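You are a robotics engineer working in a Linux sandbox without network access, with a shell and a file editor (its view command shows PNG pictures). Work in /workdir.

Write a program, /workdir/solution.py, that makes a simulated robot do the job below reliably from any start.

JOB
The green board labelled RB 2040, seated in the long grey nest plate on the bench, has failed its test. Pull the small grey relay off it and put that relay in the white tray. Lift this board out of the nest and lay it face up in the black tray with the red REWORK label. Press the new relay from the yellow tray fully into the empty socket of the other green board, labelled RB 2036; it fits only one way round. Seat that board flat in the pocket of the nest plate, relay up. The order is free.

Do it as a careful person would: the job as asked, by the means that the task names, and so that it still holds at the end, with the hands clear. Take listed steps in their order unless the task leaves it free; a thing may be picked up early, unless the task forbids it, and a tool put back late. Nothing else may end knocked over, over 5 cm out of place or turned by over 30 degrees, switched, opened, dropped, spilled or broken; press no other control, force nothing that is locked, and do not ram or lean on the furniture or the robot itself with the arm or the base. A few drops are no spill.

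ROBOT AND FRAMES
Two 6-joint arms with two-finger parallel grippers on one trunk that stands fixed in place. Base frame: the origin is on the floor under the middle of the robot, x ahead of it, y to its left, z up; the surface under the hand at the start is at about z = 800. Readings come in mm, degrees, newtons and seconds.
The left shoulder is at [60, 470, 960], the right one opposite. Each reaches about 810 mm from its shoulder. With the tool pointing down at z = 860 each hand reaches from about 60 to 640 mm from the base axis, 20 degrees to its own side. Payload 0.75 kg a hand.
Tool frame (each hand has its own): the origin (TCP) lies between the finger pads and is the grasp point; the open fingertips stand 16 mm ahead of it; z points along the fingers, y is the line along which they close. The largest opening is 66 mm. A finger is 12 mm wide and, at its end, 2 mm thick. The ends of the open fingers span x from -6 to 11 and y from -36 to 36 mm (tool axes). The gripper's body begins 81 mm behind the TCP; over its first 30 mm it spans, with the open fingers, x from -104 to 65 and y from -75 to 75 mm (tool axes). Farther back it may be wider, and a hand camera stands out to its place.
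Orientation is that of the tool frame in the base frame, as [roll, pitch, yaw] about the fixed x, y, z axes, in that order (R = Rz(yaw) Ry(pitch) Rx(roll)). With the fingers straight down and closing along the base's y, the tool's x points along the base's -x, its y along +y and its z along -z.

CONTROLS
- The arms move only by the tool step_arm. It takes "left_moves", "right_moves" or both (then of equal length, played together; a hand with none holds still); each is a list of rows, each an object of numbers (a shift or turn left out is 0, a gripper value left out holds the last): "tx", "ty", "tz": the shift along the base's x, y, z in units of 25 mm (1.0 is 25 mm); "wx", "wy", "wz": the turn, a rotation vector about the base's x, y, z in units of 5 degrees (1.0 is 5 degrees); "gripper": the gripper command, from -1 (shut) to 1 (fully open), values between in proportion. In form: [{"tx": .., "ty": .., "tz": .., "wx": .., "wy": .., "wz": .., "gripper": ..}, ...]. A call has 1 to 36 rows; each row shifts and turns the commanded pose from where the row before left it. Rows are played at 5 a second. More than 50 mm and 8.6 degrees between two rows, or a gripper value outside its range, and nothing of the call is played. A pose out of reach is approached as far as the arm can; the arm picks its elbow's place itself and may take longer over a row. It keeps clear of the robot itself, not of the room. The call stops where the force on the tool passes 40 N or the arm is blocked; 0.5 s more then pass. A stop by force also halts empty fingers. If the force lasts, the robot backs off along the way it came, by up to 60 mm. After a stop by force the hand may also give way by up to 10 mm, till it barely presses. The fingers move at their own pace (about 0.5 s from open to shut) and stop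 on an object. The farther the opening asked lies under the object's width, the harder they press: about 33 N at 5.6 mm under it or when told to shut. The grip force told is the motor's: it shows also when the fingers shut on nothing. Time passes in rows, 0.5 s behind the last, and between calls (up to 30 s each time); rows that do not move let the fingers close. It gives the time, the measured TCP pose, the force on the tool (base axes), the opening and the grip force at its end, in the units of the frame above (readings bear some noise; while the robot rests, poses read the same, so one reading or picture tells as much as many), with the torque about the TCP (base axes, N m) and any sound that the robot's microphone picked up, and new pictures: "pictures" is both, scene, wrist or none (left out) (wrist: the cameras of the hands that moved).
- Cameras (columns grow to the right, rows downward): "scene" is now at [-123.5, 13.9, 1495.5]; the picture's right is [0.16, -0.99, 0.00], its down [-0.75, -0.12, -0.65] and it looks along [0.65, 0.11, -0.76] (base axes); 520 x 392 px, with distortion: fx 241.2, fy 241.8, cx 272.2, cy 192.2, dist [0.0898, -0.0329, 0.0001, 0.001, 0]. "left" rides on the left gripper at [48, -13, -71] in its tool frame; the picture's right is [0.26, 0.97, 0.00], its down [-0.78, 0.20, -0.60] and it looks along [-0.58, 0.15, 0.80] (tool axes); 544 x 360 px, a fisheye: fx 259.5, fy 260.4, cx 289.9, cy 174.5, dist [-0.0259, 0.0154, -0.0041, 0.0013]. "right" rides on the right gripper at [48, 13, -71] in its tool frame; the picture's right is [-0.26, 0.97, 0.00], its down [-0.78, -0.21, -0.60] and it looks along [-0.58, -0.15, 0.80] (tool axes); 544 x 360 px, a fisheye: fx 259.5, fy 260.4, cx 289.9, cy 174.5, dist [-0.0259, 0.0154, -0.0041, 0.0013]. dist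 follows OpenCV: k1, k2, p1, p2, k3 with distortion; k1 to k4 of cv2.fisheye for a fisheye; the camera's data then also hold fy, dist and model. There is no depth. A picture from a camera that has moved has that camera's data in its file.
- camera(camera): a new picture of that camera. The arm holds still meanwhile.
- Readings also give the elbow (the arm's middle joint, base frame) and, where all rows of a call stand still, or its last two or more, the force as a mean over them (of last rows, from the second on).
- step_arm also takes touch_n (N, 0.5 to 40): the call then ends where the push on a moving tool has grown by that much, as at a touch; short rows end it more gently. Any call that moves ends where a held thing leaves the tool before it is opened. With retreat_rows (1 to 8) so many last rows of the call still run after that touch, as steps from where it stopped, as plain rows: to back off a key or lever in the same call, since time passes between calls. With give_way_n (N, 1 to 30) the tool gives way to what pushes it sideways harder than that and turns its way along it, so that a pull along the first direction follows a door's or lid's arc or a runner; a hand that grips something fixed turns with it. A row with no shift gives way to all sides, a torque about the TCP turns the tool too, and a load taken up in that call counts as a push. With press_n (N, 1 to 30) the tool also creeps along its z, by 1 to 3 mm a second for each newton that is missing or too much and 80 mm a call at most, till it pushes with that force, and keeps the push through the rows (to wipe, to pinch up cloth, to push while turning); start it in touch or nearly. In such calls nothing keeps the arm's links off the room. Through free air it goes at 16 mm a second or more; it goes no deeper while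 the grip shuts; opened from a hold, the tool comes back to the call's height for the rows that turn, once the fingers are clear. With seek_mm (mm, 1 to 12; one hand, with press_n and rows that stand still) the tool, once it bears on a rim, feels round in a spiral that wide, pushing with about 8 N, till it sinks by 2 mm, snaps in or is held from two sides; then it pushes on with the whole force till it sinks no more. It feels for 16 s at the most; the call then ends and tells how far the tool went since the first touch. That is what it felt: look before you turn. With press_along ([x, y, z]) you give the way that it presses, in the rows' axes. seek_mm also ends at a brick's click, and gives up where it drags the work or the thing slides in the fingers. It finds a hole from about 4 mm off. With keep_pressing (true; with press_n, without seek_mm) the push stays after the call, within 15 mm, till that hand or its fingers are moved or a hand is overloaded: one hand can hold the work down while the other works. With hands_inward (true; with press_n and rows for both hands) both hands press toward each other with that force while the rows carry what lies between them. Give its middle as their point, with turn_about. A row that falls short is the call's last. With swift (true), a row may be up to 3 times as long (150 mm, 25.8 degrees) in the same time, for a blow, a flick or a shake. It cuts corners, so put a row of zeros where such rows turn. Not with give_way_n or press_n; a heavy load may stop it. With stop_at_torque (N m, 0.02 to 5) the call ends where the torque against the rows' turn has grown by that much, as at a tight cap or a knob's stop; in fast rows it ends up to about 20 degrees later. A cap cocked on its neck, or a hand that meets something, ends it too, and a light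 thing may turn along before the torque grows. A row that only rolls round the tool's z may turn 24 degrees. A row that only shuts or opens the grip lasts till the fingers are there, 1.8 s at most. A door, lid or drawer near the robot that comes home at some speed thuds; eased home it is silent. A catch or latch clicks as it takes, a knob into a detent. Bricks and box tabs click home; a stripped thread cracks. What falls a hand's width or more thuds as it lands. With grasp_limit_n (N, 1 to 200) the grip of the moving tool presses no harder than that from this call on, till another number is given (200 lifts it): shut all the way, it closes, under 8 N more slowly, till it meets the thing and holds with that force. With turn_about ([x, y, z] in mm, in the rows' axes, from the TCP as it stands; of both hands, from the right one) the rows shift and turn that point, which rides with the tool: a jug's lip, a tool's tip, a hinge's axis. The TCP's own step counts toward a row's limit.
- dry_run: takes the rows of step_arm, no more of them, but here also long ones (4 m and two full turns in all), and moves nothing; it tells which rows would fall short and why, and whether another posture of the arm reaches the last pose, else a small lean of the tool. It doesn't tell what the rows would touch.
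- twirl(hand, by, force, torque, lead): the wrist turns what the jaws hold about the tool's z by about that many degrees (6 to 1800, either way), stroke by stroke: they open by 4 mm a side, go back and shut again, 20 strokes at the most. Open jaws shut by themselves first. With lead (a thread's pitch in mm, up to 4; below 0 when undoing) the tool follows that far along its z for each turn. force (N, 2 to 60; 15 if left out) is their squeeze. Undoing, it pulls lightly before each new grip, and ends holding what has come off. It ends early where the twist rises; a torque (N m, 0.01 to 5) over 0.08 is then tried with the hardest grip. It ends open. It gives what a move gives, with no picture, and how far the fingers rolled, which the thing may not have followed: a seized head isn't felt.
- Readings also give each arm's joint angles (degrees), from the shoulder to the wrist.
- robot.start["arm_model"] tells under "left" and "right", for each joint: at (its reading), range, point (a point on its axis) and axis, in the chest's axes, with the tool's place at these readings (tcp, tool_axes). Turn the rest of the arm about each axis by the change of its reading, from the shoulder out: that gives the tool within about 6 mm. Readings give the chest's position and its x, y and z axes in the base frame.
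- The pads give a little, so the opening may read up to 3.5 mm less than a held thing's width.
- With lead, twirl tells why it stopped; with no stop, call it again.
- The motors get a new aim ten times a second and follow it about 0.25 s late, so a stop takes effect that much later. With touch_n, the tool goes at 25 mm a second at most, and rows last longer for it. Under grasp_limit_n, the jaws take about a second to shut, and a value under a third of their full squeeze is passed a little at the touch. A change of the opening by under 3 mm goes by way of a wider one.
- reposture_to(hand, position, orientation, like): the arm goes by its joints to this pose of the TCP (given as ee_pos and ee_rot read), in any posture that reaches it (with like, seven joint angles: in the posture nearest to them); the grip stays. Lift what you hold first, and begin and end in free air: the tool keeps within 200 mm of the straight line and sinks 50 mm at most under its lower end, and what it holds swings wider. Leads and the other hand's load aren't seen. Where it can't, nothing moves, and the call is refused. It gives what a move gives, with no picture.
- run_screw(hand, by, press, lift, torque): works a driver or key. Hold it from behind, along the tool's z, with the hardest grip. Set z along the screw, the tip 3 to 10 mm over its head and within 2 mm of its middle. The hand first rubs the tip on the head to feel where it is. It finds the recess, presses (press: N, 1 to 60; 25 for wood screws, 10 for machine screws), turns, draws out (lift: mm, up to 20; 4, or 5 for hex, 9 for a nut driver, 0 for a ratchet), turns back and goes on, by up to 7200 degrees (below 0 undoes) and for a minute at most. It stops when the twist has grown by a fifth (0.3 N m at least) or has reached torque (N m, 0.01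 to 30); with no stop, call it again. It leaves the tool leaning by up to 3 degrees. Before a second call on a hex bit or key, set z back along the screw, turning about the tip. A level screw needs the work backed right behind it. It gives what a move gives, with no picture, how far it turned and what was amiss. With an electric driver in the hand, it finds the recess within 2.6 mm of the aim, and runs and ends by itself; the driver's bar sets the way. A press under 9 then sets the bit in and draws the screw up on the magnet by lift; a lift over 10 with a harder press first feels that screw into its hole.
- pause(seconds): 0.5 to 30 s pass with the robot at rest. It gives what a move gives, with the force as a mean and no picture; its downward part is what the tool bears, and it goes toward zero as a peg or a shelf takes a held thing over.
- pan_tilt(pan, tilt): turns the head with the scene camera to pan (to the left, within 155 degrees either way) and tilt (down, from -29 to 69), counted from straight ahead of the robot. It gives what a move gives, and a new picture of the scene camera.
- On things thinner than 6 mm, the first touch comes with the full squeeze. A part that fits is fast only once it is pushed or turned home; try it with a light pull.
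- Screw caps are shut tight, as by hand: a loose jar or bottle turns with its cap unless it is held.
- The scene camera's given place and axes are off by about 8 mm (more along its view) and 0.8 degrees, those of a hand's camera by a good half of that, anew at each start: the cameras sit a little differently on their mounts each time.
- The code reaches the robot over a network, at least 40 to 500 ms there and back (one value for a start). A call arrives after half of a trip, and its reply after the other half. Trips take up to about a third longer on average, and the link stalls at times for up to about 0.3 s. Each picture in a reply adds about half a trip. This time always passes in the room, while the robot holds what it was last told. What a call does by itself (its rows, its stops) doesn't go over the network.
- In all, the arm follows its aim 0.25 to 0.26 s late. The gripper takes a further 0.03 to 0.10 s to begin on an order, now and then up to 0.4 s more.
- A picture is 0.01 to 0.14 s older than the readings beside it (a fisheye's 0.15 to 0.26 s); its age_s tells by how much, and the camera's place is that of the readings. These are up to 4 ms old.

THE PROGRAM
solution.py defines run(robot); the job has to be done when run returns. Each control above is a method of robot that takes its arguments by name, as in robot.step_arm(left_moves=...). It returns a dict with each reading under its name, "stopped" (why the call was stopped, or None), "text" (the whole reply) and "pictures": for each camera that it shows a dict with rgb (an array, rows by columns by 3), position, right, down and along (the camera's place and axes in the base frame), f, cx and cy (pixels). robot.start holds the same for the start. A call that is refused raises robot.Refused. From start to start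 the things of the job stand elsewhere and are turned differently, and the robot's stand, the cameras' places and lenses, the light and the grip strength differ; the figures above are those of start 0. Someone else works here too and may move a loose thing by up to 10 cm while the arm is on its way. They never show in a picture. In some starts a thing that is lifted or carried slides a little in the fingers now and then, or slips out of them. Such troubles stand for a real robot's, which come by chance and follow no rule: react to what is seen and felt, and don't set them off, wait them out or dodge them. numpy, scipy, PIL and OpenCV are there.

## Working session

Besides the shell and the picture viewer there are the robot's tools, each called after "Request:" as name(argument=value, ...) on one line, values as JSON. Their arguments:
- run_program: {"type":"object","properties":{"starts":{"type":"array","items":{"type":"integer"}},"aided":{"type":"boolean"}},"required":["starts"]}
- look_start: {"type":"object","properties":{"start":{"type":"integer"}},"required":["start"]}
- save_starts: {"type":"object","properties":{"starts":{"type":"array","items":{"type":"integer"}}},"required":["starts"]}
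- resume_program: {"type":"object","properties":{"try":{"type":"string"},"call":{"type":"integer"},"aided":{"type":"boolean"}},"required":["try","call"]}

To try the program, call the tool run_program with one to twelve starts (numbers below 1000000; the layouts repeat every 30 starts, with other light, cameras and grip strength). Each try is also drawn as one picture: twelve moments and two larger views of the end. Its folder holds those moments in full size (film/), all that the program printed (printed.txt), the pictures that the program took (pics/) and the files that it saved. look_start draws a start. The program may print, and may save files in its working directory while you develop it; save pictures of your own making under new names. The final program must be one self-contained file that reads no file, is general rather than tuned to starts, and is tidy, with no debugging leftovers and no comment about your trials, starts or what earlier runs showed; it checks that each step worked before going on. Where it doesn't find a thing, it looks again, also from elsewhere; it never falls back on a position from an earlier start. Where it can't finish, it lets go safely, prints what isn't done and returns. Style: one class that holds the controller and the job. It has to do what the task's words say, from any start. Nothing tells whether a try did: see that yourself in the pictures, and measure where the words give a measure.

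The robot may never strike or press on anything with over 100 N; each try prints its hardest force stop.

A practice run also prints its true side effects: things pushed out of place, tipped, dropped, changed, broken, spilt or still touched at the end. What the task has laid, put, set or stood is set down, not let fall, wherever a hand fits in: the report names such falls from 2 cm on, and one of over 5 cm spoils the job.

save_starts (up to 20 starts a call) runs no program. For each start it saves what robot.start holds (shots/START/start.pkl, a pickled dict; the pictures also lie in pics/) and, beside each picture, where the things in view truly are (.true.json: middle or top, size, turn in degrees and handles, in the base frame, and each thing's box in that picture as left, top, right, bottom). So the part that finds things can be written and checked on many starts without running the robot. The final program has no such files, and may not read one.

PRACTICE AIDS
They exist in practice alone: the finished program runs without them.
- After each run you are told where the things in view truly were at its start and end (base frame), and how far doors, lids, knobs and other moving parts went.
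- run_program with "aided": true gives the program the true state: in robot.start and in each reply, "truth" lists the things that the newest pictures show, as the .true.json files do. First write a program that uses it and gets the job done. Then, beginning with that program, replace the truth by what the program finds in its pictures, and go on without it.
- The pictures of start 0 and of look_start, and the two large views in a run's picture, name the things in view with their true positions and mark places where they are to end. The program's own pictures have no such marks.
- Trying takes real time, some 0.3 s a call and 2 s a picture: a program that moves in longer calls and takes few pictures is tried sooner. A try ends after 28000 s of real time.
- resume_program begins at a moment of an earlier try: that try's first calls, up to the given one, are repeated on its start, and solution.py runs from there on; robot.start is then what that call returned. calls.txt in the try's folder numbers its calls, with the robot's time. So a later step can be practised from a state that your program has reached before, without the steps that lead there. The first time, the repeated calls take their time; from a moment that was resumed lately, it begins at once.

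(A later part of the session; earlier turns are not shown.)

```bash
cd /workdir; cat src/p_job.py
```

```text
    # ------------------------------------------------------------ handling things

    def reach_down(self, hand, goal):
        """Comes down to the goal. The same move misses alike each time, so a large miss is allowed for in another go."""
        aim = goal
        for tolerance in (1.6, 1.6, np.inf):
            self.move(hand, aim, 3, free=False)
            miss = self.tips(hand) - apply(goal, TIP)
            if abs(miss).max() < tolerance:
                return
            aim = shift(*np.clip(-0.7 * miss, -3, 3)) @ aim
            self.move(hand, shift(z=13) @ aim, 4, free=False)

    def pick(self, hand, name, grip):
        """Comes down on a thing, looking as it goes, and grips it."""
        width = 2 * abs(grip[:2, 1]) @ self.grips(name)[1]
        planned = self.place[name]
        self.park(OTHER[hand])
        for height in (45, 13):
            goal = shift(z=height) @ self.place[name] @ grip
            if height > 30:
                self.travel(hand, goal, width + 16)
            else:
                self.move(hand, goal, 10)
            if not self.see(hand, name) and tilt_of(planned) < 20:
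                raise Trouble(f'{name} does not show under the {hand} hand')
            if apart(planned, self.place[name]) > 20 or abs(wrap(yaw_of(planned) - yaw_of(self.place[name]))) > 15:
                raise Trouble(f'{name} is no longer where it was')
        self.forget(name)
        for rise in (0, 1.5, 3):
            self.reach_down(hand, shift(z=rise) @ self.place[name] @ grip)
            in_hand = inv(self.tool(hand)) @ self.place[name]
            self.set_fingers(hand, 0)
            if abs(self.gap(hand) - width) < 2.2:
                self.held[hand] = dict(name=name, pose=in_hand, width=width)
                return
            self.set_fingers(hand, width + 16)
            self.move(hand, shift(z=13) @ self.tool(hand), 4, free=False)
        raise Trouble(f'the {hand} hand did not get hold of {name}')

    def load_pose(self, hand):
        return self.tool(hand) @ self.held[hand]['pose']

    def bring(self, hand, goal, step, **options):
        """Moves the held thing to this pose."""
        self.move(hand, goal @ inv(self.held[hand]['pose']), step, **options)

    def carry(self, hand, goal):
        """Lifts the held thing and takes it to just above the goal."""
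        load = self.held[hand]
        ends = self.carry_way(hand, load['name'], load['pose'], self.load_pose(hand), goal)
        if not ends:
            raise Trouble(f'there is no clear way for {load["name"]}')
        self.move(hand, ends[0], 8)
        self.move(hand, ends[1], 20)

    def take_over(self, name, spot=None):
        """Brings a thing to above its goal or this spot, by way of the bench if need be; gives the hand and the goal."""
        for _ in range(10):
            self.locate(name)
            hand, grip, target, final = self.plan_carry(name, self.goals(name) if spot is None else spot[None])
            if hand not in self.held:
                if (hand, name) not in self.first_seen:
                    self.inspect(hand, name)
                    continue
                if final and name == NEW_BOARD:
                    self.measure_nest(hand, grip)
                    target = self.place['nest']
                self.pick(hand, name, grip)
            self.carry(hand, target)
            if self.look_over():
                if spot is not None:
                    raise Trouble('things on the bench have been moved')
            elif final:
                return hand, target
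            else:
                self.put_down(hand, target)
        raise Trouble(f'{name} does not get nearer to its place')

    def lower(self, hand, goal):
        """Sets the held thing down and tells whether it got there. The arm is soft, so aiming a little low is gentle."""
        self.see_load(hand)
        self.bring(hand, shift(z=10) @ goal, 8)
        self.bring(hand, shift(z=-4) @ goal, 3, free=False)
        return (self.load_pose(hand) - goal)[2, 3] < 8

    def let_go(self, hand):
        load = self.held.pop(hand)
        self.place[load['name']] = levelled(self.tool(hand) @ load['pose'])
        self.push(hand, 0.5)
        self.set_fingers(hand, load['width'] + 16)
        self.move(hand, shift(z=20) @ self.tool(hand), 5, free=False)
        self.move(hand, shift(z=30) @ self.tool(hand), 15)

    def put_down(self, hand, goal):
        """Sets the held thing down, lets go, and looks where it has come to lie."""
        name = self.held[hand]['name']
        if not self.lower(hand, goal):
            raise Trouble(f'something is in the way of {name}')
        self.let_go(hand)
        if not self.see(hand, name):
            self.inspect(hand, name)

    def fit_into(self, hand, name, seat, offset_of, is_home, clearance):
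        """Lowers the held thing onto its seat on a thing again and again, allowing for the last miss, till it goes in."""
        lead = np.zeros(2)
        offset_of(hand, self.see_load(hand))
        self.bring(hand, shift(z=17) @ self.place[name] @ seat, 6)
        offset_of(hand, self.see_load(hand))
        for trial in clearance * SEARCH:
            goal = self.place[name] @ shift(*lead + trial) @ seat
            self.bring(hand, shift(z=12) @ goal, 4, free=False)
            self.bring(hand, shift(z=-3) @ goal, 2, free=False)
            offset = offset_of(hand, self.see_load(hand))
            if is_home(offset):
                return
            lead = np.clip(lead + 0.7 * (trial - offset[:2, 3]), -4, 4)
        raise Trouble(f'{self.held[hand]["name"]} does not go in')

    # ------------------------------------------------------------ the old board and its relay

    def way_in(self, hand, goal):
        """The offset from which a hand can come straight to the goal and stay farthest from the other hand."""
        offsets = np.array([apply(spin(z=angle), (100, 0, 75)) for angle in range(0, 360, 15)])
        tools = np.array([[shift(*share * offset) @ goal for share in (0.25, 0.5, 0.75, 1)] for offset in offsets])
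        possible = (spare_angle(inverse(self.chain[hand], tools)) > 1) & (self.room(hand, tools, self.obstacles(OLD_BOARD)) > 6)
        room = self.elbow_room(hand, tools) * possible
        best = np.argmax(room.mean(1) + room.min(1))
        if room[best].min() < 10:
            raise Trouble(f'the {hand} hand cannot get past the other')
        return offsets[best]

    def hold_board(self, hand, hold):
        """Presses the old board down with shut fingers."""
        offset = self.way_in(hand, self.place[OLD_BOARD] @ hold)
        self.travel(hand, shift(*offset) @ self.place[OLD_BOARD] @ hold, 30)
        self.way_out[hand] = self.tool(hand)
        self.move(hand, shift(*offset * (0.15, 0.15, 0.35)) @ self.place[OLD_BOARD] @ hold, 12)
        self.see(hand, OLD_BOARD)
        self.move(hand, shift(z=8) @ self.place[OLD_BOARD] @ hold, 5, opening=0)
        self.move(hand, shift(z=-2) @ self.place[OLD_BOARD] @ hold, 2, free=False)
        if self.tips(hand)[2] - self.place[OLD_BOARD][2, 3] > 11:
            raise Trouble(f'the {hand} hand does not get down to the old board')
        self.push(hand, 10)

    def release_board(self, hand):
        out = self.way_out.pop(hand)
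        self.push(hand, 0)
        self.move(hand, shift(*(out - self.tool(hand))[:3, 3] * (0.1, 0.1, 0.3)) @ self.tool(hand), 5, free=False)
        self.move(hand, out, 15)

    def pull_relay(self):
        """Lays the old board where both hands get at it; one holds it down and the other pulls the relay off."""
        spot, puller, grip, hold = self.plan_pull()
        if apart(spot, self.place[OLD_BOARD]) > 1 or turn_between(spot, self.place[OLD_BOARD]) > 1:
            self.put_down(*self.take_over(OLD_BOARD, spot))
        holder = OTHER[puller]
        for hand in (holder, puller):
            if (hand, OLD_BOARD) not in self.first_seen:
                self.inspect(hand, OLD_BOARD)
        self.pick(puller, OLD_BOARD, grip)
        self.hold_board(holder, hold)
        start = self.tool(puller)
        for rise in (22, 36):
            self.move(puller, shift(z=rise) @ start, 2.5, free=False)
            if (self.tool(puller) - start)[2, 3] > 14:
                break
        else:
            raise Trouble('the old relay does not come out')
        relay = self.held[puller]['pose'] @ SEATED
        if 'board' in self.see_load(puller) and norm((self.held[puller]['pose'] @ SEATED - relay)[:3, 3]) < 8:
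            raise Trouble('the old board came up with its relay')
        self.plugged.remove(OLD_BOARD)
        self.held[puller].update(name=OLD_RELAY, pose=relay)
        self.release_board(holder)
        self.forget(OLD_BOARD)
        self.park(holder)

    def remove_old_relay(self):
        if OLD_BOARD in self.plugged:
            self.locate(OLD_BOARD)
        if OLD_BOARD in self.plugged:
            self.pull_relay()
        self.lay_in_tray(OLD_RELAY, 'white')

    def rework_old_board(self):
        self.lay_in_tray(OLD_BOARD, 'black')

    def lay_in_tray(self, name, colour):
        def lies_well():
            place = self.place[name]
            return self.in_tray(colour, place, BOARD_AREA) and tilt_of(place) < 4 if name in BOARDS else self.in_tray(colour, place)

        self.locate(name)
        if self.holder_of(name) or not lies_well():
            self.put_down(*self.take_over(name))
        if not lies_well():
            raise Trouble(f'{name} does not lie well in the {colour} tray')

    # ------------------------------------------------------------ the new relay and its board

    def relay_offset(self, hand, pic):
        """The held relay's pose relative to its seat on the new board, from one picture of both."""
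        self.forget(NEW_BOARD)
        if not self.see(hand, NEW_BOARD, pic):
            raise Trouble('the new board is no longer where it was')
        return inv(self.mount[hand] @ pic['board'] @ SEATED) @ self.held[hand]['pose']

    def fit_new_relay(self):
        self.locate(NEW_BOARD)
        if NEW_BOARD in self.plugged:
            return
        hand, _ = self.take_over(NEW_RELAY)
        self.fit_into(hand, NEW_BOARD, SEATED, self.relay_offset, lambda offset: offset[2, 3] < 1.6, 0.6)
        self.push(hand, 10)
        self.push(hand, 0)
        self.move(hand, shift(z=8) @ self.tool(hand), 3, free=False)
        holds = self.relay_offset(hand, self.see_load(hand))[2, 3] < 2.5
        self.move(hand, shift(z=-10) @ self.tool(hand), 3, free=False)
        self.let_go(hand)
        self.forget(NEW_BOARD)
        self.locate(NEW_BOARD)
        if not holds or NEW_BOARD not in self.plugged:
            raise Trouble('the new relay is not fully home')

    def measure_nest(self, hand, grip):
        """Looks at the pocket, last from the posture in which the board will go in, since the arm's errors depend on it."""
        self.inspect(hand, 'nest')
        self.travel(hand, shift(z=35) @ self.place['nest'] @ grip, WIDE)
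        self.see(hand, 'nest')

    def seat_offset(self, hand, pic):
        """The new board's pose relative to the pocket, which is measured anew if its corners show."""
        self.see(hand, 'nest', pic)
        return inv(self.place['nest']) @ (self.load_pose(hand) if hand in self.held else pic['pose'] @ pic['board'])

    def seat_new_board(self):
        if apart(self.place[OLD_BOARD], self.place['nest']) < 100:
            raise Trouble('the old board is still in the nest')
        hand, _ = self.take_over(NEW_BOARD)
        self.fit_into(hand, 'nest', pose(), self.seat_offset, in_pocket, 1.5)
        self.let_go(hand)
        pics = self.inspect(hand, NEW_BOARD, 2)
        if not in_pocket(mean_pose([self.seat_offset(hand, pic) for pic in pics])) or not any('nest' in pic for pic in pics):
            raise Trouble('the new board does not lie flat in the nest')

    # ------------------------------------------------------------ the whole job

    def attempt(self, action, *arguments):
        """Tells whether the action worked. If it did not, everything is to be looked at anew."""
        try:
            action(*arguments)
            return True
        except (Trouble, self.robot.Refused) as trouble:
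            print('Trouble:', trouble)
            self.first_seen.clear()
            self.shunned += [self.tool(hand) for hand in HANDS]
            return False

    def set_aside(self, hand):
        """Lays the held thing back if it is still over its place, and else on a bare spot nearby."""
        load, here = self.held[hand], self.load_pose(hand)
        name = load['name']
        if name not in self.place or apart(self.place[name], here) > 15:
            spots = self.free_spots(name)
            if name in self.place:
                spots = np.r_[spots, [self.resting(name, self.place[name])]]
            cost = self.carry_costs(hand, name, inv(load['pose'])[None], here[None], spots).ravel()
            if np.isfinite(cost).any():
                self.carry(hand, spots[np.argmin(cost + norm(spots[:, :3, 3] - here[:3, 3], axis=1) / 100)])
        self.lower(hand, self.resting(name, self.load_pose(hand)))

    def clear_hands(self):
        """Sets down what the hands hold, and takes them away."""
        for hand in sorted(HANDS, key=lambda hand: hand not in self.way_out):
            if hand in self.way_out:
                self.attempt(self.release_board, hand)
            for action in (self.set_aside, self.let_go):
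                if hand in self.held:
                    self.attempt(action, hand)
            self.attempt(self.park, hand)

    def work(self):
        steps = {OLD_RELAY: (self.remove_old_relay, 'putting the old relay in the white tray'),
                 OLD_BOARD: (self.rework_old_board, 'laying board RB 2040 in the black tray'),
                 NEW_RELAY: (self.fit_new_relay, 'pressing the new relay into board RB 2036'),
                 NEW_BOARD: (self.seat_new_board, 'seating board RB 2036 in the nest')}
        tries = dict.fromkeys(steps, 0)
        for _ in range(3):
            self.clear_hands()
            if self.attempt(self.survey):
                tries = dict.fromkeys(steps, 5)
                break
        while any(tries.values()):
            self.clear_hands()
            self.attempt(self.look_over)
            name = next((name for name in steps if tries[name] and name not in self.finished), None)
            if name is None:
                break
            tries[name] -= 1
            if self.attempt(steps[name][0]):
                self.finished.add(name)
        self.clear_hands()
        for name, (_, what) in steps.items():
            print('Done:' if name in self.finished else 'Not done:', what)
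```

```bash
cd /workdir; cat src/m_ctrl.py src/n_look.py
```

```text
# ---------------------------------------------------------------- the controller and the job

HANDS = ('left', 'right')
OTHER = dict(left='right', right='left')
PARKED = dict(left=hand_at((250, 450, 1000)), right=hand_at((250, -450, 1000)))
OLD_BOARD, NEW_BOARD, OLD_RELAY, NEW_RELAY = 'board RB 2040', 'board RB 2036', 'the old relay', 'the new relay'
BOARDS = (OLD_BOARD, NEW_BOARD)
RELAY_OF = {OLD_BOARD: OLD_RELAY, NEW_BOARD: NEW_RELAY}
CRUISE = BENCH + 65                                      # fingertips at this height pass over everything
WIDE = 66.0
SEARCH = np.array(3 * [(0, 0)] + [(1, 0), (-1, 0), (0, 1), (0, -1), (1, 1), (-1, -1), (1, -1), (-1, 1)])
SAG = np.array([0, 0.11, 0.1, 0, 0, 0])                  # degrees for each mm that a degree lifts the fingertips
FRICTION = np.array([0.18, 0.1, 0.45, 0.2, 0.3, 0.15])   # degrees by which a moving joint trails its aim
LOAD_FRICTION = np.array([0, 0.12, 0, 0, 0, 0])
GIVE = np.array([0.5, 0.5, 0.5, 1.0, 1.0, 1.0])          # degrees for each N m


class Trouble(Exception):
    """A step did not work."""


class RelayJob:
    """Drives both arms and does the job."""

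    def __init__(self, robot):
        self.robot = robot
        self.now = dict(robot.start)
        chest = np.array(self.now['chest position'], float)
        self.chain = {h: arm_chain(self.now['arm_model'][h], chest) for h in HANDS}
        self.read = {h: self.reading(h) for h in HANDS}
        self.command = {h: self.first_command(h) for h in HANDS}
        self.drift = {h: np.zeros((6, 2)) for h in HANDS}
        self.doubt = {h: np.tile(np.diag([0.3, 0.02]), (6, 1, 1)) for h in HANDS}
        self.offsets = {h: np.zeros(6) for h in HANDS}
        self.sightings = {h: [] for h in HANDS}
        self.given = {h: [] for h in HANDS}
        self.mount = {}
        self.place = {}                     # where each thing was last seen; a relay in a socket has no entry
        self.plugged = {OLD_BOARD}          # the boards that bear a relay
        self.held = {}                      # for each hand that holds a thing: its name, pose in the hand and width
        self.first_seen = {}                # for each hand and thing: how it first saw the thing since that last moved
        self.finished = set()               # the things that were seen in their final places
        self.shunned = []                   # poses of the hands at which something went wrong
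        self.way_out = {}                   # for a hand that is close to the other: the pose it came from
        self.bare = np.zeros((len(BENCH_X), len(BENCH_Y)), np.float32)      # 1 where nothing lies on the bench
        self.skew = np.zeros(3)             # what the head's camera is off by

    # ------------------------------------------------------------ where the hands are

    def reading(self, hand):
        turn = Rotation.from_euler('xyz', self.now[hand + '_ee_rot'], degrees=True).as_matrix()
        return pose(turn, self.now[hand + '_ee_pos'])

    def first_command(self, hand):
        """A hand that points nearly down has sagged a little from a command to point straight down."""
        read = self.read[hand]
        upright = flat(*read[:3, 3] + [0, 0, 5], yaw_of(read) + 180) @ DOWN
        return upright if norm(between(read, upright)[3:]) < 4 else read

    def gap(self, hand):
        return self.now[hand + '_finger_gap']

    def motor_angles(self, hand):
        return inverse(self.chain[hand], self.read[hand])

    def angles(self, hand):
        return self.motor_angles(hand) + self.offsets[hand]

    def tool(self, hand):
        """The tool's true pose, as far as it is known."""
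        return forward(self.chain[hand], self.angles(hand))[0]

    def tips(self, hand):
        return apply(self.tool(hand), TIP)

    def calibrate(self, hand):
        """Fits the joints' offsets so that the boards that this hand saw lie flat, low and still."""
        chain, sightings = self.chain[hand], self.sightings[hand]
        groups = np.array([s['group'] for s in sightings])
        spread = np.array([s['spread'] for s in sightings])[:, None] * [0.8, 0.8, 0.8, 0.4, 0.4, 0.15]

        def misses(change):
            boards = [forward(chain, s['angles'] + self.offsets[hand] + change)[0] @ s['board'] for s in sightings]
            miss = np.array([between(s['about'], b) for s, b in zip(sightings, boards)])
            for group in set(groups):
                miss[groups == group] -= miss[groups == group].mean(0) * [0.95, 0.95, 0, 0, 0, 1]
            miss[:, 2] -= 0.9 * miss[:, 2].mean()
            return (miss / spread).ravel()

        def prior(change):
            return (self.offsets[hand] + change) / [0.8, 0.6, 0.9, 2.5, 1.5, 3.0] / 3

        self.offsets[hand] = self.offsets[hand] + solve(misses, 6, 3.0, prior, 5)

    # ------------------------------------------------------------ moving

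    def send(self, hand, commands, opening=None):
        """Plays commanded poses as rows; gives the reason if the robot stopped them."""
        rows, poses = [], [self.command[hand]]
        for command in commands:
            step = between(poses[-1], command)
            parts = int(max(norm(step[:3]) / 48, norm(step[3:]) / 8.3)) + 1
            values = np.r_[step[:3] / 25, step[3:] / 5] / parts
            for _ in range(parts):
                rows.append(dict(zip(('tx', 'ty', 'tz', 'wx', 'wy', 'wz'), values.tolist())))
                poses.append(moved(poses[-1], step / parts))
        if opening is not None:
            rows[0]['gripper'] = float(np.clip(2 * opening / WIDE - 1, -1, 1))
        for first in range(0, len(rows), 36):
            self.now = self.robot.step_arm(**{hand + '_moves': rows[first:first + 36]})
            self.read = {h: self.reading(h) for h in HANDS}
            stopped = self.now['stopped']
            row = re.search(r'row (\d+)', stopped or '')
            self.command[hand] = poses[:first + (int(row[1]) if row else 36) + 1][-1]
            if stopped:
                halted = OTHER[hand] if f'({OTHER[hand]} hand)' in stopped else hand
                self.command[halted] = self.read[halted]
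                return stopped
            if any('out of reach' in key for key in self.now):
                self.command[hand] = self.aim(hand, self.angles(hand))
                return 'out of reach'
        return None

    def aim(self, hand, angles, ways=0.0, force=(0, 0, 0)):
        """The command that brings the joints to these angles when they come these ways (-1 to 1) and push so."""
        slopes = forward(self.chain[hand], angles)[1]
        bias, extra = self.drift[hand].T
        friction = FRICTION + LOAD_FRICTION * abs(slopes[2])
        lead = SAG * slopes[2] + bias + np.clip(friction + extra, 0.5 * friction, 1.7 * friction) * ways
        lead = lead + GIVE * np.degrees(slopes.T @ force) / 1000
        return forward(self.chain[hand], angles - self.offsets[hand] + lead)[0]

    def learn(self, hand, miss, ways, travel):
        """A Kalman step on each joint's bias and friction, from how far short of its aim it came to rest."""
        for joint, doubt in enumerate(self.doubt[hand]):
            doubt += np.diag([0.002 + 0.004 * min(travel, 40), 0.0002 + 0.0002 * min(travel, 40)])
            effect = np.array([1, ways[joint]])
            gain = doubt @ effect / (effect @ doubt @ effect + (0.02 if abs(ways[joint]) > 0.9 else 0.3))
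            self.drift[hand][joint] += gain * np.clip(miss[joint], -2, 2)
            doubt -= np.outer(gain, effect @ doubt)

    def follow(self, hand, path, free=True, **options):
        """Follows rows of joint angles, leading each joint by its friction; in free air it learns from the miss."""
        last = np.clip((path[-1] - path[max(0, len(path) - 4)]) / 0.08, -1, 1)
        ways = np.r_[np.clip((path[2:] - path[:-2]) / 0.08, -1, 1), [last]]
        aims = [self.aim(hand, path[0], 0.8 * ways[0])] + [self.aim(hand, *row) for row in zip(path[1:], ways)]
        stopped = self.send(hand, aims + [aims[-1]] * 2 + [self.aim(hand, path[-1], 0.2 * last)], **options)
        if free and not stopped:
            self.learn(hand, path[-1] - self.angles(hand), last, abs(path[-1] - path[0]).max())
        return stopped

    def move(self, hand, goal, step=40.0, **options):
        """Takes the fingertips straight to the goal. The joints' friction can set off a stop, so it tries twice."""
        for pace in (step, step / 2):
            path = straight_path(self.chain[hand], self.tool(hand), goal)
            if path is None:
                raise Trouble(f'the {hand} hand cannot reach {np.round(goal[:3, 3])}')
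            stopped = self.follow(hand, paced(self.chain[hand], path, pace), **options)
            self.check_grip(hand)
            if not stopped or not options.get('free', True):
                return
        raise Trouble(f'the {hand} arm was stopped: {stopped}')

    def push(self, hand, newtons):
        """Builds up a downward push from where the hand rests, and keeps it; with zero, it eases off."""
        angles = self.angles(hand)
        self.send(hand, [self.aim(hand, angles, 0, (0, 0, -newtons * share)) for share in (0.3, 0.55, 0.8, 1, 1)])

    def set_fingers(self, hand, opening):
        self.send(hand, [self.command[hand]] * 3, opening)

    def check_grip(self, hand):
        load = self.held.get(hand)
        if load and self.gap(hand) < load['width'] - 6:
            self.place[load['name']] = self.resting(load['name'], self.tool(hand) @ self.held.pop(hand)['pose'])
            raise Trouble(f'{load["name"]} slipped out of the {hand} hand')

    def travel(self, hand, goal, opening=None):
        """Takes an empty hand to the goal by the first of several ways that is clear."""
        chain, start, obstacles = self.chain[hand], self.tool(hand), self.obstacles()

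        def raised(tool, height):
            return shift(z=max(0.0, height - apply(tool, TIP)[2])) @ tool

        def leg(a, b):
            path = straight_path(chain, a, b)
            return np.linspace(inverse(chain, a), inverse(chain, b), 81) if path is None else path

        ways = [[raised(start, h), *via, raised(goal, h)]
                for via in ([], [PARKED[hand]]) for h in (CRUISE, CRUISE + 50, CRUISE + 120)]
        for way in [[]] + ways:
            stops = [start, *way, goal]
            legs = [leg(a, b) for a, b in zip(stops, stops[1:]) if not np.allclose(a, b)]
            tools = np.array([forward(chain, angles)[0] for path in legs for angles in path[::4]])
            tips = ball_places(tools, TIP[None])[:, 0]
            astray = norm(tips[:, None, :2] - tips[[0, -1], :2], axis=2).min(1) > 15
            room = np.array([self.room(hand, tools, obstacles), self.elbow_room(hand, tools) - 35])
            needed = np.minimum(15, room[:, [0, -1]].min(1) - 3)
            if np.all(room.min(1) > needed) and not np.any(astray & (tips[:, 2] < CRUISE - 20)):
                rows = np.concatenate([legs[0][:1]] + [paced(chain, path, 35.0)[1:] for path in legs])
                stopped = self.follow(hand, rows, opening=opening)
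                if stopped and norm(self.tips(hand) - tips[-1]) > 60:
                    raise Trouble(f'the {hand} arm was stopped: {stopped}')
                return self.move(hand, goal, 8, opening=opening) if stopped else None
        raise Trouble(f'the {hand} hand has no clear way to {np.round(goal[:3, 3])}')

    def park(self, hand):
        if norm(between(self.tool(hand), PARKED[hand])) > 25:
            self.travel(hand, PARKED[hand])

    # ------------------------------------------------------------ looking with the head

    def head_picture(self):
        """A picture of the head's camera, with the arms and their loads masked."""
        pic = dict(self.robot.camera(camera='scene')['pictures']['scene'])
        pic['pose'] = shift(*-self.skew) @ given_pose(pic)
        pic['open'] = np.ones(pic['rgb'].shape[:2], np.float32)
        for hand in HANDS:
            tool, balls = self.tool(hand), hand_balls(hand)
            joints = self.chain[hand]['shoulder'], self.now[hand + '_elbow'], apply(tool, (0, 0, -self.chain[hand]['hand']))
            parts = list(zip(ball_places(tool, balls), balls[:, 3] + 15))
            parts += [(point, 50) for a, b in zip(joints, joints[1:]) for point in np.linspace(a, b, 9)]
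            if hand in self.held and self.held[hand]['name'] in BOARDS:
                parts += [(point, 12) for point in apply(tool @ self.held[hand]['pose'], BOARD_AREA)]
            for point, radius in parts:
                seen = apply(inv(pic['pose']), point)
                centre = tuple(np.round(project(pic, seen)).astype(int).tolist())
                cv2.circle(pic['open'], centre, int(pic['f'] * radius / max(seen[2], 100)) + 1, 0, -1)
        pic['colours'] = colour_maps(pic)
        return pic

    def head_views(self):
        """Pictures of the bench, first as the head stands and then from other angles."""
        yield self.head_picture()
        for pan in (5, 35, -30, 10):
            self.robot.pan_tilt(pan=pan, tilt=52)
            yield self.head_picture()

    def survey(self):
        """Finds the trays and both boards. The nest lies behind the trays, so its board is the farther one."""
        for pic in self.head_views():
            found = {colour: best_outlines(*outline_scores(pic, colour)) for colour in OUTLINES}
            if all(found[colour] and found[colour][0][1] > 0.52 for colour in TRAYS) and len(found['green']) > 1:
                break
        else:
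            raise Trouble('the three trays and the two boards are not all in view')
        self.place.update({colour: found[colour][0][0] for colour in TRAYS})
        loose, nested = sorted((place for place, _ in found['green'][:2]), key=lambda place: place[0, 3])
        self.place[NEW_BOARD] = shift(z=BOARD_THICK) @ loose
        eye = pic['pose'][:3, 3] - nested[:3, 3]
        guess = self.place[OLD_BOARD] = self.place['nest'] = shift(*eye * (NESTED - BENCH) / eye[2]) @ nested
        self.locate(OLD_BOARD)
        if OLD_BOARD not in self.plugged:
            raise Trouble('the board in the nest shows no relay')
        change = np.r_[(self.place[OLD_BOARD] - guess)[:2, 3], 0]
        self.skew = self.skew - change
        for name in (*TRAYS, NEW_BOARD):
            self.place[name] = shift(*change) @ self.place[name]
        self.place['nest'] = self.place[OLD_BOARD]
        self.place[NEW_RELAY] = self.resting(NEW_RELAY, self.place['yellow'])

    def has_moved(self, name, scores, yaws):
        """Tells from the scores of its outline whether a tray or a board has moved, and notes where to."""
        before, others = self.place[name], [self.place[other] for other in BOARDS if other != name and name in BOARDS]
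        nearby = [(place, score) for place, score in best_outlines(scores, yaws)
                  if apart(place, before) < 140 and all(apart(place, other) > 50 for other in others)]
        stayed = at_places(ndimage.maximum_filter(scores, 17 if name in BOARDS else 7), before[None, :3, 3])[0]
        if not nearby or nearby[0][1] < max(0.45, stayed + 0.08):
            return False
        yaw = yaw_of(before) + wrap(yaw_of(nearby[0][0]) - yaw_of(before), 180)
        change = flat(*nearby[0][0][:2, 3], before[2, 3], yaw) @ inv(before)
        contents = [thing for thing in (*BOARDS, OLD_RELAY, NEW_RELAY)
                    if name in TRAYS and thing in self.place and self.in_tray(name, self.place[thing])]
        for thing in [name] + contents:
            self.place[thing] = change @ self.place[thing]
            self.forget(thing)
        return True

    def look_over(self):
        """Notes the new places of trays and boards that have been moved; tells whether there are any."""
        pic = self.head_picture()
        self.bare = np.where(top_view(pic, pic['open'], 0) > 0.99, top_view(pic, pic['colours']['bare'], 0), self.bare)
        scores = {colour: outline_scores(pic, colour) for colour in OUTLINES}
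        return any([self.has_moved(name, *scores[name if name in TRAYS else 'green'])
                    for name in (*TRAYS, *BOARDS) if not self.holder_of(name)])

    def forget(self, name):
        """Notes that a thing has to be looked at anew."""
        self.finished.discard(name)
        for hand in HANDS:
            self.first_seen.pop((hand, name), None)

    # ------------------------------------------------------------ looking with the hands

    def picture(self, hand):
        """A picture of the hand's camera, with the camera's true pose and the part not hidden by the fingers."""
        pic = dict(self.robot.camera(camera=hand)['pictures'][hand])
        camera = given_pose(pic)
        self.given[hand].append(inv(self.reading(hand)) @ camera)
        self.read[hand] = camera @ inv(mean_pose(self.given[hand]))
        if hand in self.mount:
            pic['open'] = open_view(pic, self.mount[hand], self.gap(hand))
            pic['pose'] = self.tool(hand) @ self.mount[hand]
        return pic

    def find_mount(self, hand):
        """Measures how the camera sits to the fingers; that needs something bright behind them."""
        pic = self.picture(hand)
        mount, share = fit_mount([(pic, self.gap(hand))], mean_pose(self.given[hand]))
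        if share > 0.75:
            self.mount[hand] = mount
        return share > 0.75

    def viewpoints(self, hand, point):
        """Takes the hand to one good view of the point after another, each unlike those before."""
        self.park(OTHER[hand])
        for yaw, x in ((0, 0), (-50, 40), (50, 40), (0, 80)):
            if hand not in self.mount:
                self.travel(hand, shift(x, 0, -x) @ PARKED[hand] @ spin(z=yaw), WIDE)
                self.find_mount(hand)
        if hand not in self.mount:
            raise Trouble(f'the {hand} camera does not show the fingers clearly')
        views = np.array([flat(*point, yaw) @ hand_at((-back, 0, max(high, CRUISE - point[2])), 0, lean) for yaw, lean, back, high
                          in grid(np.arange(0, 360, 20), (-42, -28, -14, 0, 15), (0, 30, 60, 90), (50, 90))])
        cameras = views @ self.mount[hand]
        sight = point - cameras[:, :3, 3]
        distance = norm(sight, axis=1)
        aside = np.degrees(np.arccos((sight * cameras[:, :3, 2]).sum(1) / distance))
        slant = np.degrees(np.arccos(-sight[:, 2] / distance))
        cost = self.strain(hand, views, self.obstacles()) + excess(aside, 18) + excess(slant - 35, 12) + excess(distance - 150, 30)
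        for _ in range(7):
            if np.isinf(cost.min()):
                return
            view = views[np.argmin(cost + turn_between(views, self.tool(hand)) / 100)]
            cost += 4 * np.exp(-(turn_between(views, view) / 35) ** 2) + 20 * (turn_between(views, view) < 1)
            self.travel(hand, view, WIDE)
            yield

    def inspect(self, hand, name, count=1):
        """Goes and looks at a thing till it has seen it count times, and the arm is calibrated."""
        pics = []
        for _ in self.viewpoints(hand, self.place[name][:3, 3]):
            pic = self.picture(hand)
            if self.see(hand, name, pic):
                pics.append(pic)
            if len(pics) >= count and (name not in BOARDS or len(self.sightings[hand]) >= 3):
                break
        if not pics:
            raise Trouble(f'{name} is not to be seen near {np.round(self.place[name][:2, 3])}')
        return pics

    def locate(self, name):
        """Makes sure that a thing has been seen since it last may have moved; of a board, also what its socket holds."""
        if self.holder_of(name) or any((hand, name) in self.first_seen for hand in HANDS):
            return
        pics = self.inspect(self.nearest_hand(self.place[name]), name, 3 if name in BOARDS else 1)
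        if name in BOARDS:
            heights = [height for height, match in map(relay_height, pics) if match > 0.8]
            if heights and abs(np.median(heights)) < 1.0:
                self.plugged.add(name)
                self.place.pop(RELAY_OF[name], None)
            elif name in self.plugged:
                self.plugged.remove(name)
                self.place[RELAY_OF[name]] = self.place[name] @ SEATED
                self.forget(RELAY_OF[name])

    def see(self, hand, name, pic=None):
        """Measures where a lying thing is; tells whether it is in view."""
        finder = self.see_board if name in BOARDS else self.see_nest if name == 'nest' else self.see_relay
        return finder(hand, name, pic or self.picture(hand))

    def see_nest(self, hand, name, pic):
        guess = inv(pic['pose']) @ self.place[name]
        seen = fit_guides(pic, guess, 6, 3)
        if seen is None and 'board' not in pic:
            seen = fit_guides(pic, search_marks(pic, PROBES, probe_dots(pic), guess, 120, 40, 1.5, 34)[0], 9, 3)
        if seen is not None:
            pic['nest'], self.place[name] = seen, levelled(pic['pose'] @ seen)
        return seen is not None

    def see_board(self, hand, name, pic):
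        other = self.place[BOARDS[name == OLD_BOARD]]
        leaning = [self.resting(name, self.place[name]) @ shift(z=10) @ lean for lean in leans(15)]
        searches = [(self.place[name], *reach) for reach in ((8, 5), (40, 180), (120, 180))]
        for guess, radius, swing in searches + [(guess, 60, 60) for guess in leaning]:
            seen, count = search_board(pic, inv(pic['pose']) @ guess, radius, swing)
            board = pic['pose'] @ seen
            if count >= (11 if radius < 10 else 14) and apart(board, other) > 50:
                break
        else:
            return False
        pic['board'], sightings = seen, self.sightings[hand]
        rest = self.resting(name, board)
        first = self.first_seen.get((hand, name))
        if not first or apart(board, self.place[name]) > (25 if len(sightings) < 3 else 6):
            first = self.first_seen[hand, name] = dict(group=len(self.given[hand]), about=rest)
        if len(sightings) < 3 or (tilt_of(board) < 3 and abs(board[2, 3] - rest[2, 3]) < 8):
            sightings.append(dict(first, spread=1 if count > 17 else 2, angles=self.motor_angles(hand),
                                  board=self.mount[hand] @ seen))
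            self.calibrate(hand)
            board = levelled(self.tool(hand) @ self.mount[hand] @ seen)
        self.place[name] = board
        return True

    def see_relay(self, hand, name, pic):
        """Looks for the relay's print nearby and then farther off. One that fell may lean or lie on its side."""
        others = [self.place[board] @ SEATED for board in self.plugged]
        others += [self.place[other] for other in RELAY_OF.values() if other != name and other in self.place]
        guess = inv(pic['pose']) @ levelled(self.place[name])

        def search(about, radius, rolls):
            found = [relay for roll in rolls for relay in
                     search_relays(pic, about, radius, [spin(z=yaw) @ spin(x=roll) for yaw in range(0, 360, 5)], 3 + radius // 10)]
            found = [(match - 0.2 * body_light(pic, seen), pic['pose'] @ seen) for seen, match in found if match > 0.86]
            found = [(score, relay) for score, relay in found if all(apart(relay, other) > 12 for other in others)]
            return max(found, key=lambda relay: relay[0], default=(0, None))[1]

        rolls = (0, 30, -30, 90, -90)
        tiles = [(guess @ shift(*corner), 32, (90, -90)) for corner in grid((0, 60, -60), (0, 60, -60), [-4])]
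        for about, radius, first_rolls in [(guess, 12, rolls), (guess, 110, [0])] + tiles:
            relay = search(about, radius, first_rolls)
            if relay is not None and radius > 12:
                relay = search(inv(pic['pose']) @ levelled(relay), 4, rolls)
            if relay is not None:
                self.place[name], self.first_seen[hand, name] = relay, dict(about=relay)
                return True
        return False

    def see_load(self, hand):
        """Measures how the held thing lies in the fingers; gives the picture."""
        pic, load = self.picture(hand), self.held[hand]
        guess = inv(self.mount[hand]) @ load['pose']
        if load['name'] in BOARDS:
            for lean in [pose()] + leans(10) + leans(22):
                seen, count = search_board(pic, guess @ SEATED @ lean @ inv(SEATED), 10, 7.5)
                if count >= 10:
                    load['pose'], pic['board'] = self.mount[hand] @ seen, seen
                    break
        else:
            best = 0.8
            for pivot in (0, 8, -8, 16, -16, 26, -26):
                turns = [spin(z=yaw) @ spin(*pivot * load['pose'][1, :3]) for yaw in range(-10, 11, 5)]
                for seen, match in search_relays(pic, guess, 8, turns, 2):
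                    if match - 0.02 * bool(pivot) > best:
                        best, pic['relay'] = match - 0.02 * bool(pivot), seen
            load['pose'] = self.mount[hand] @ pic.get('relay', guess)
        return pic
```

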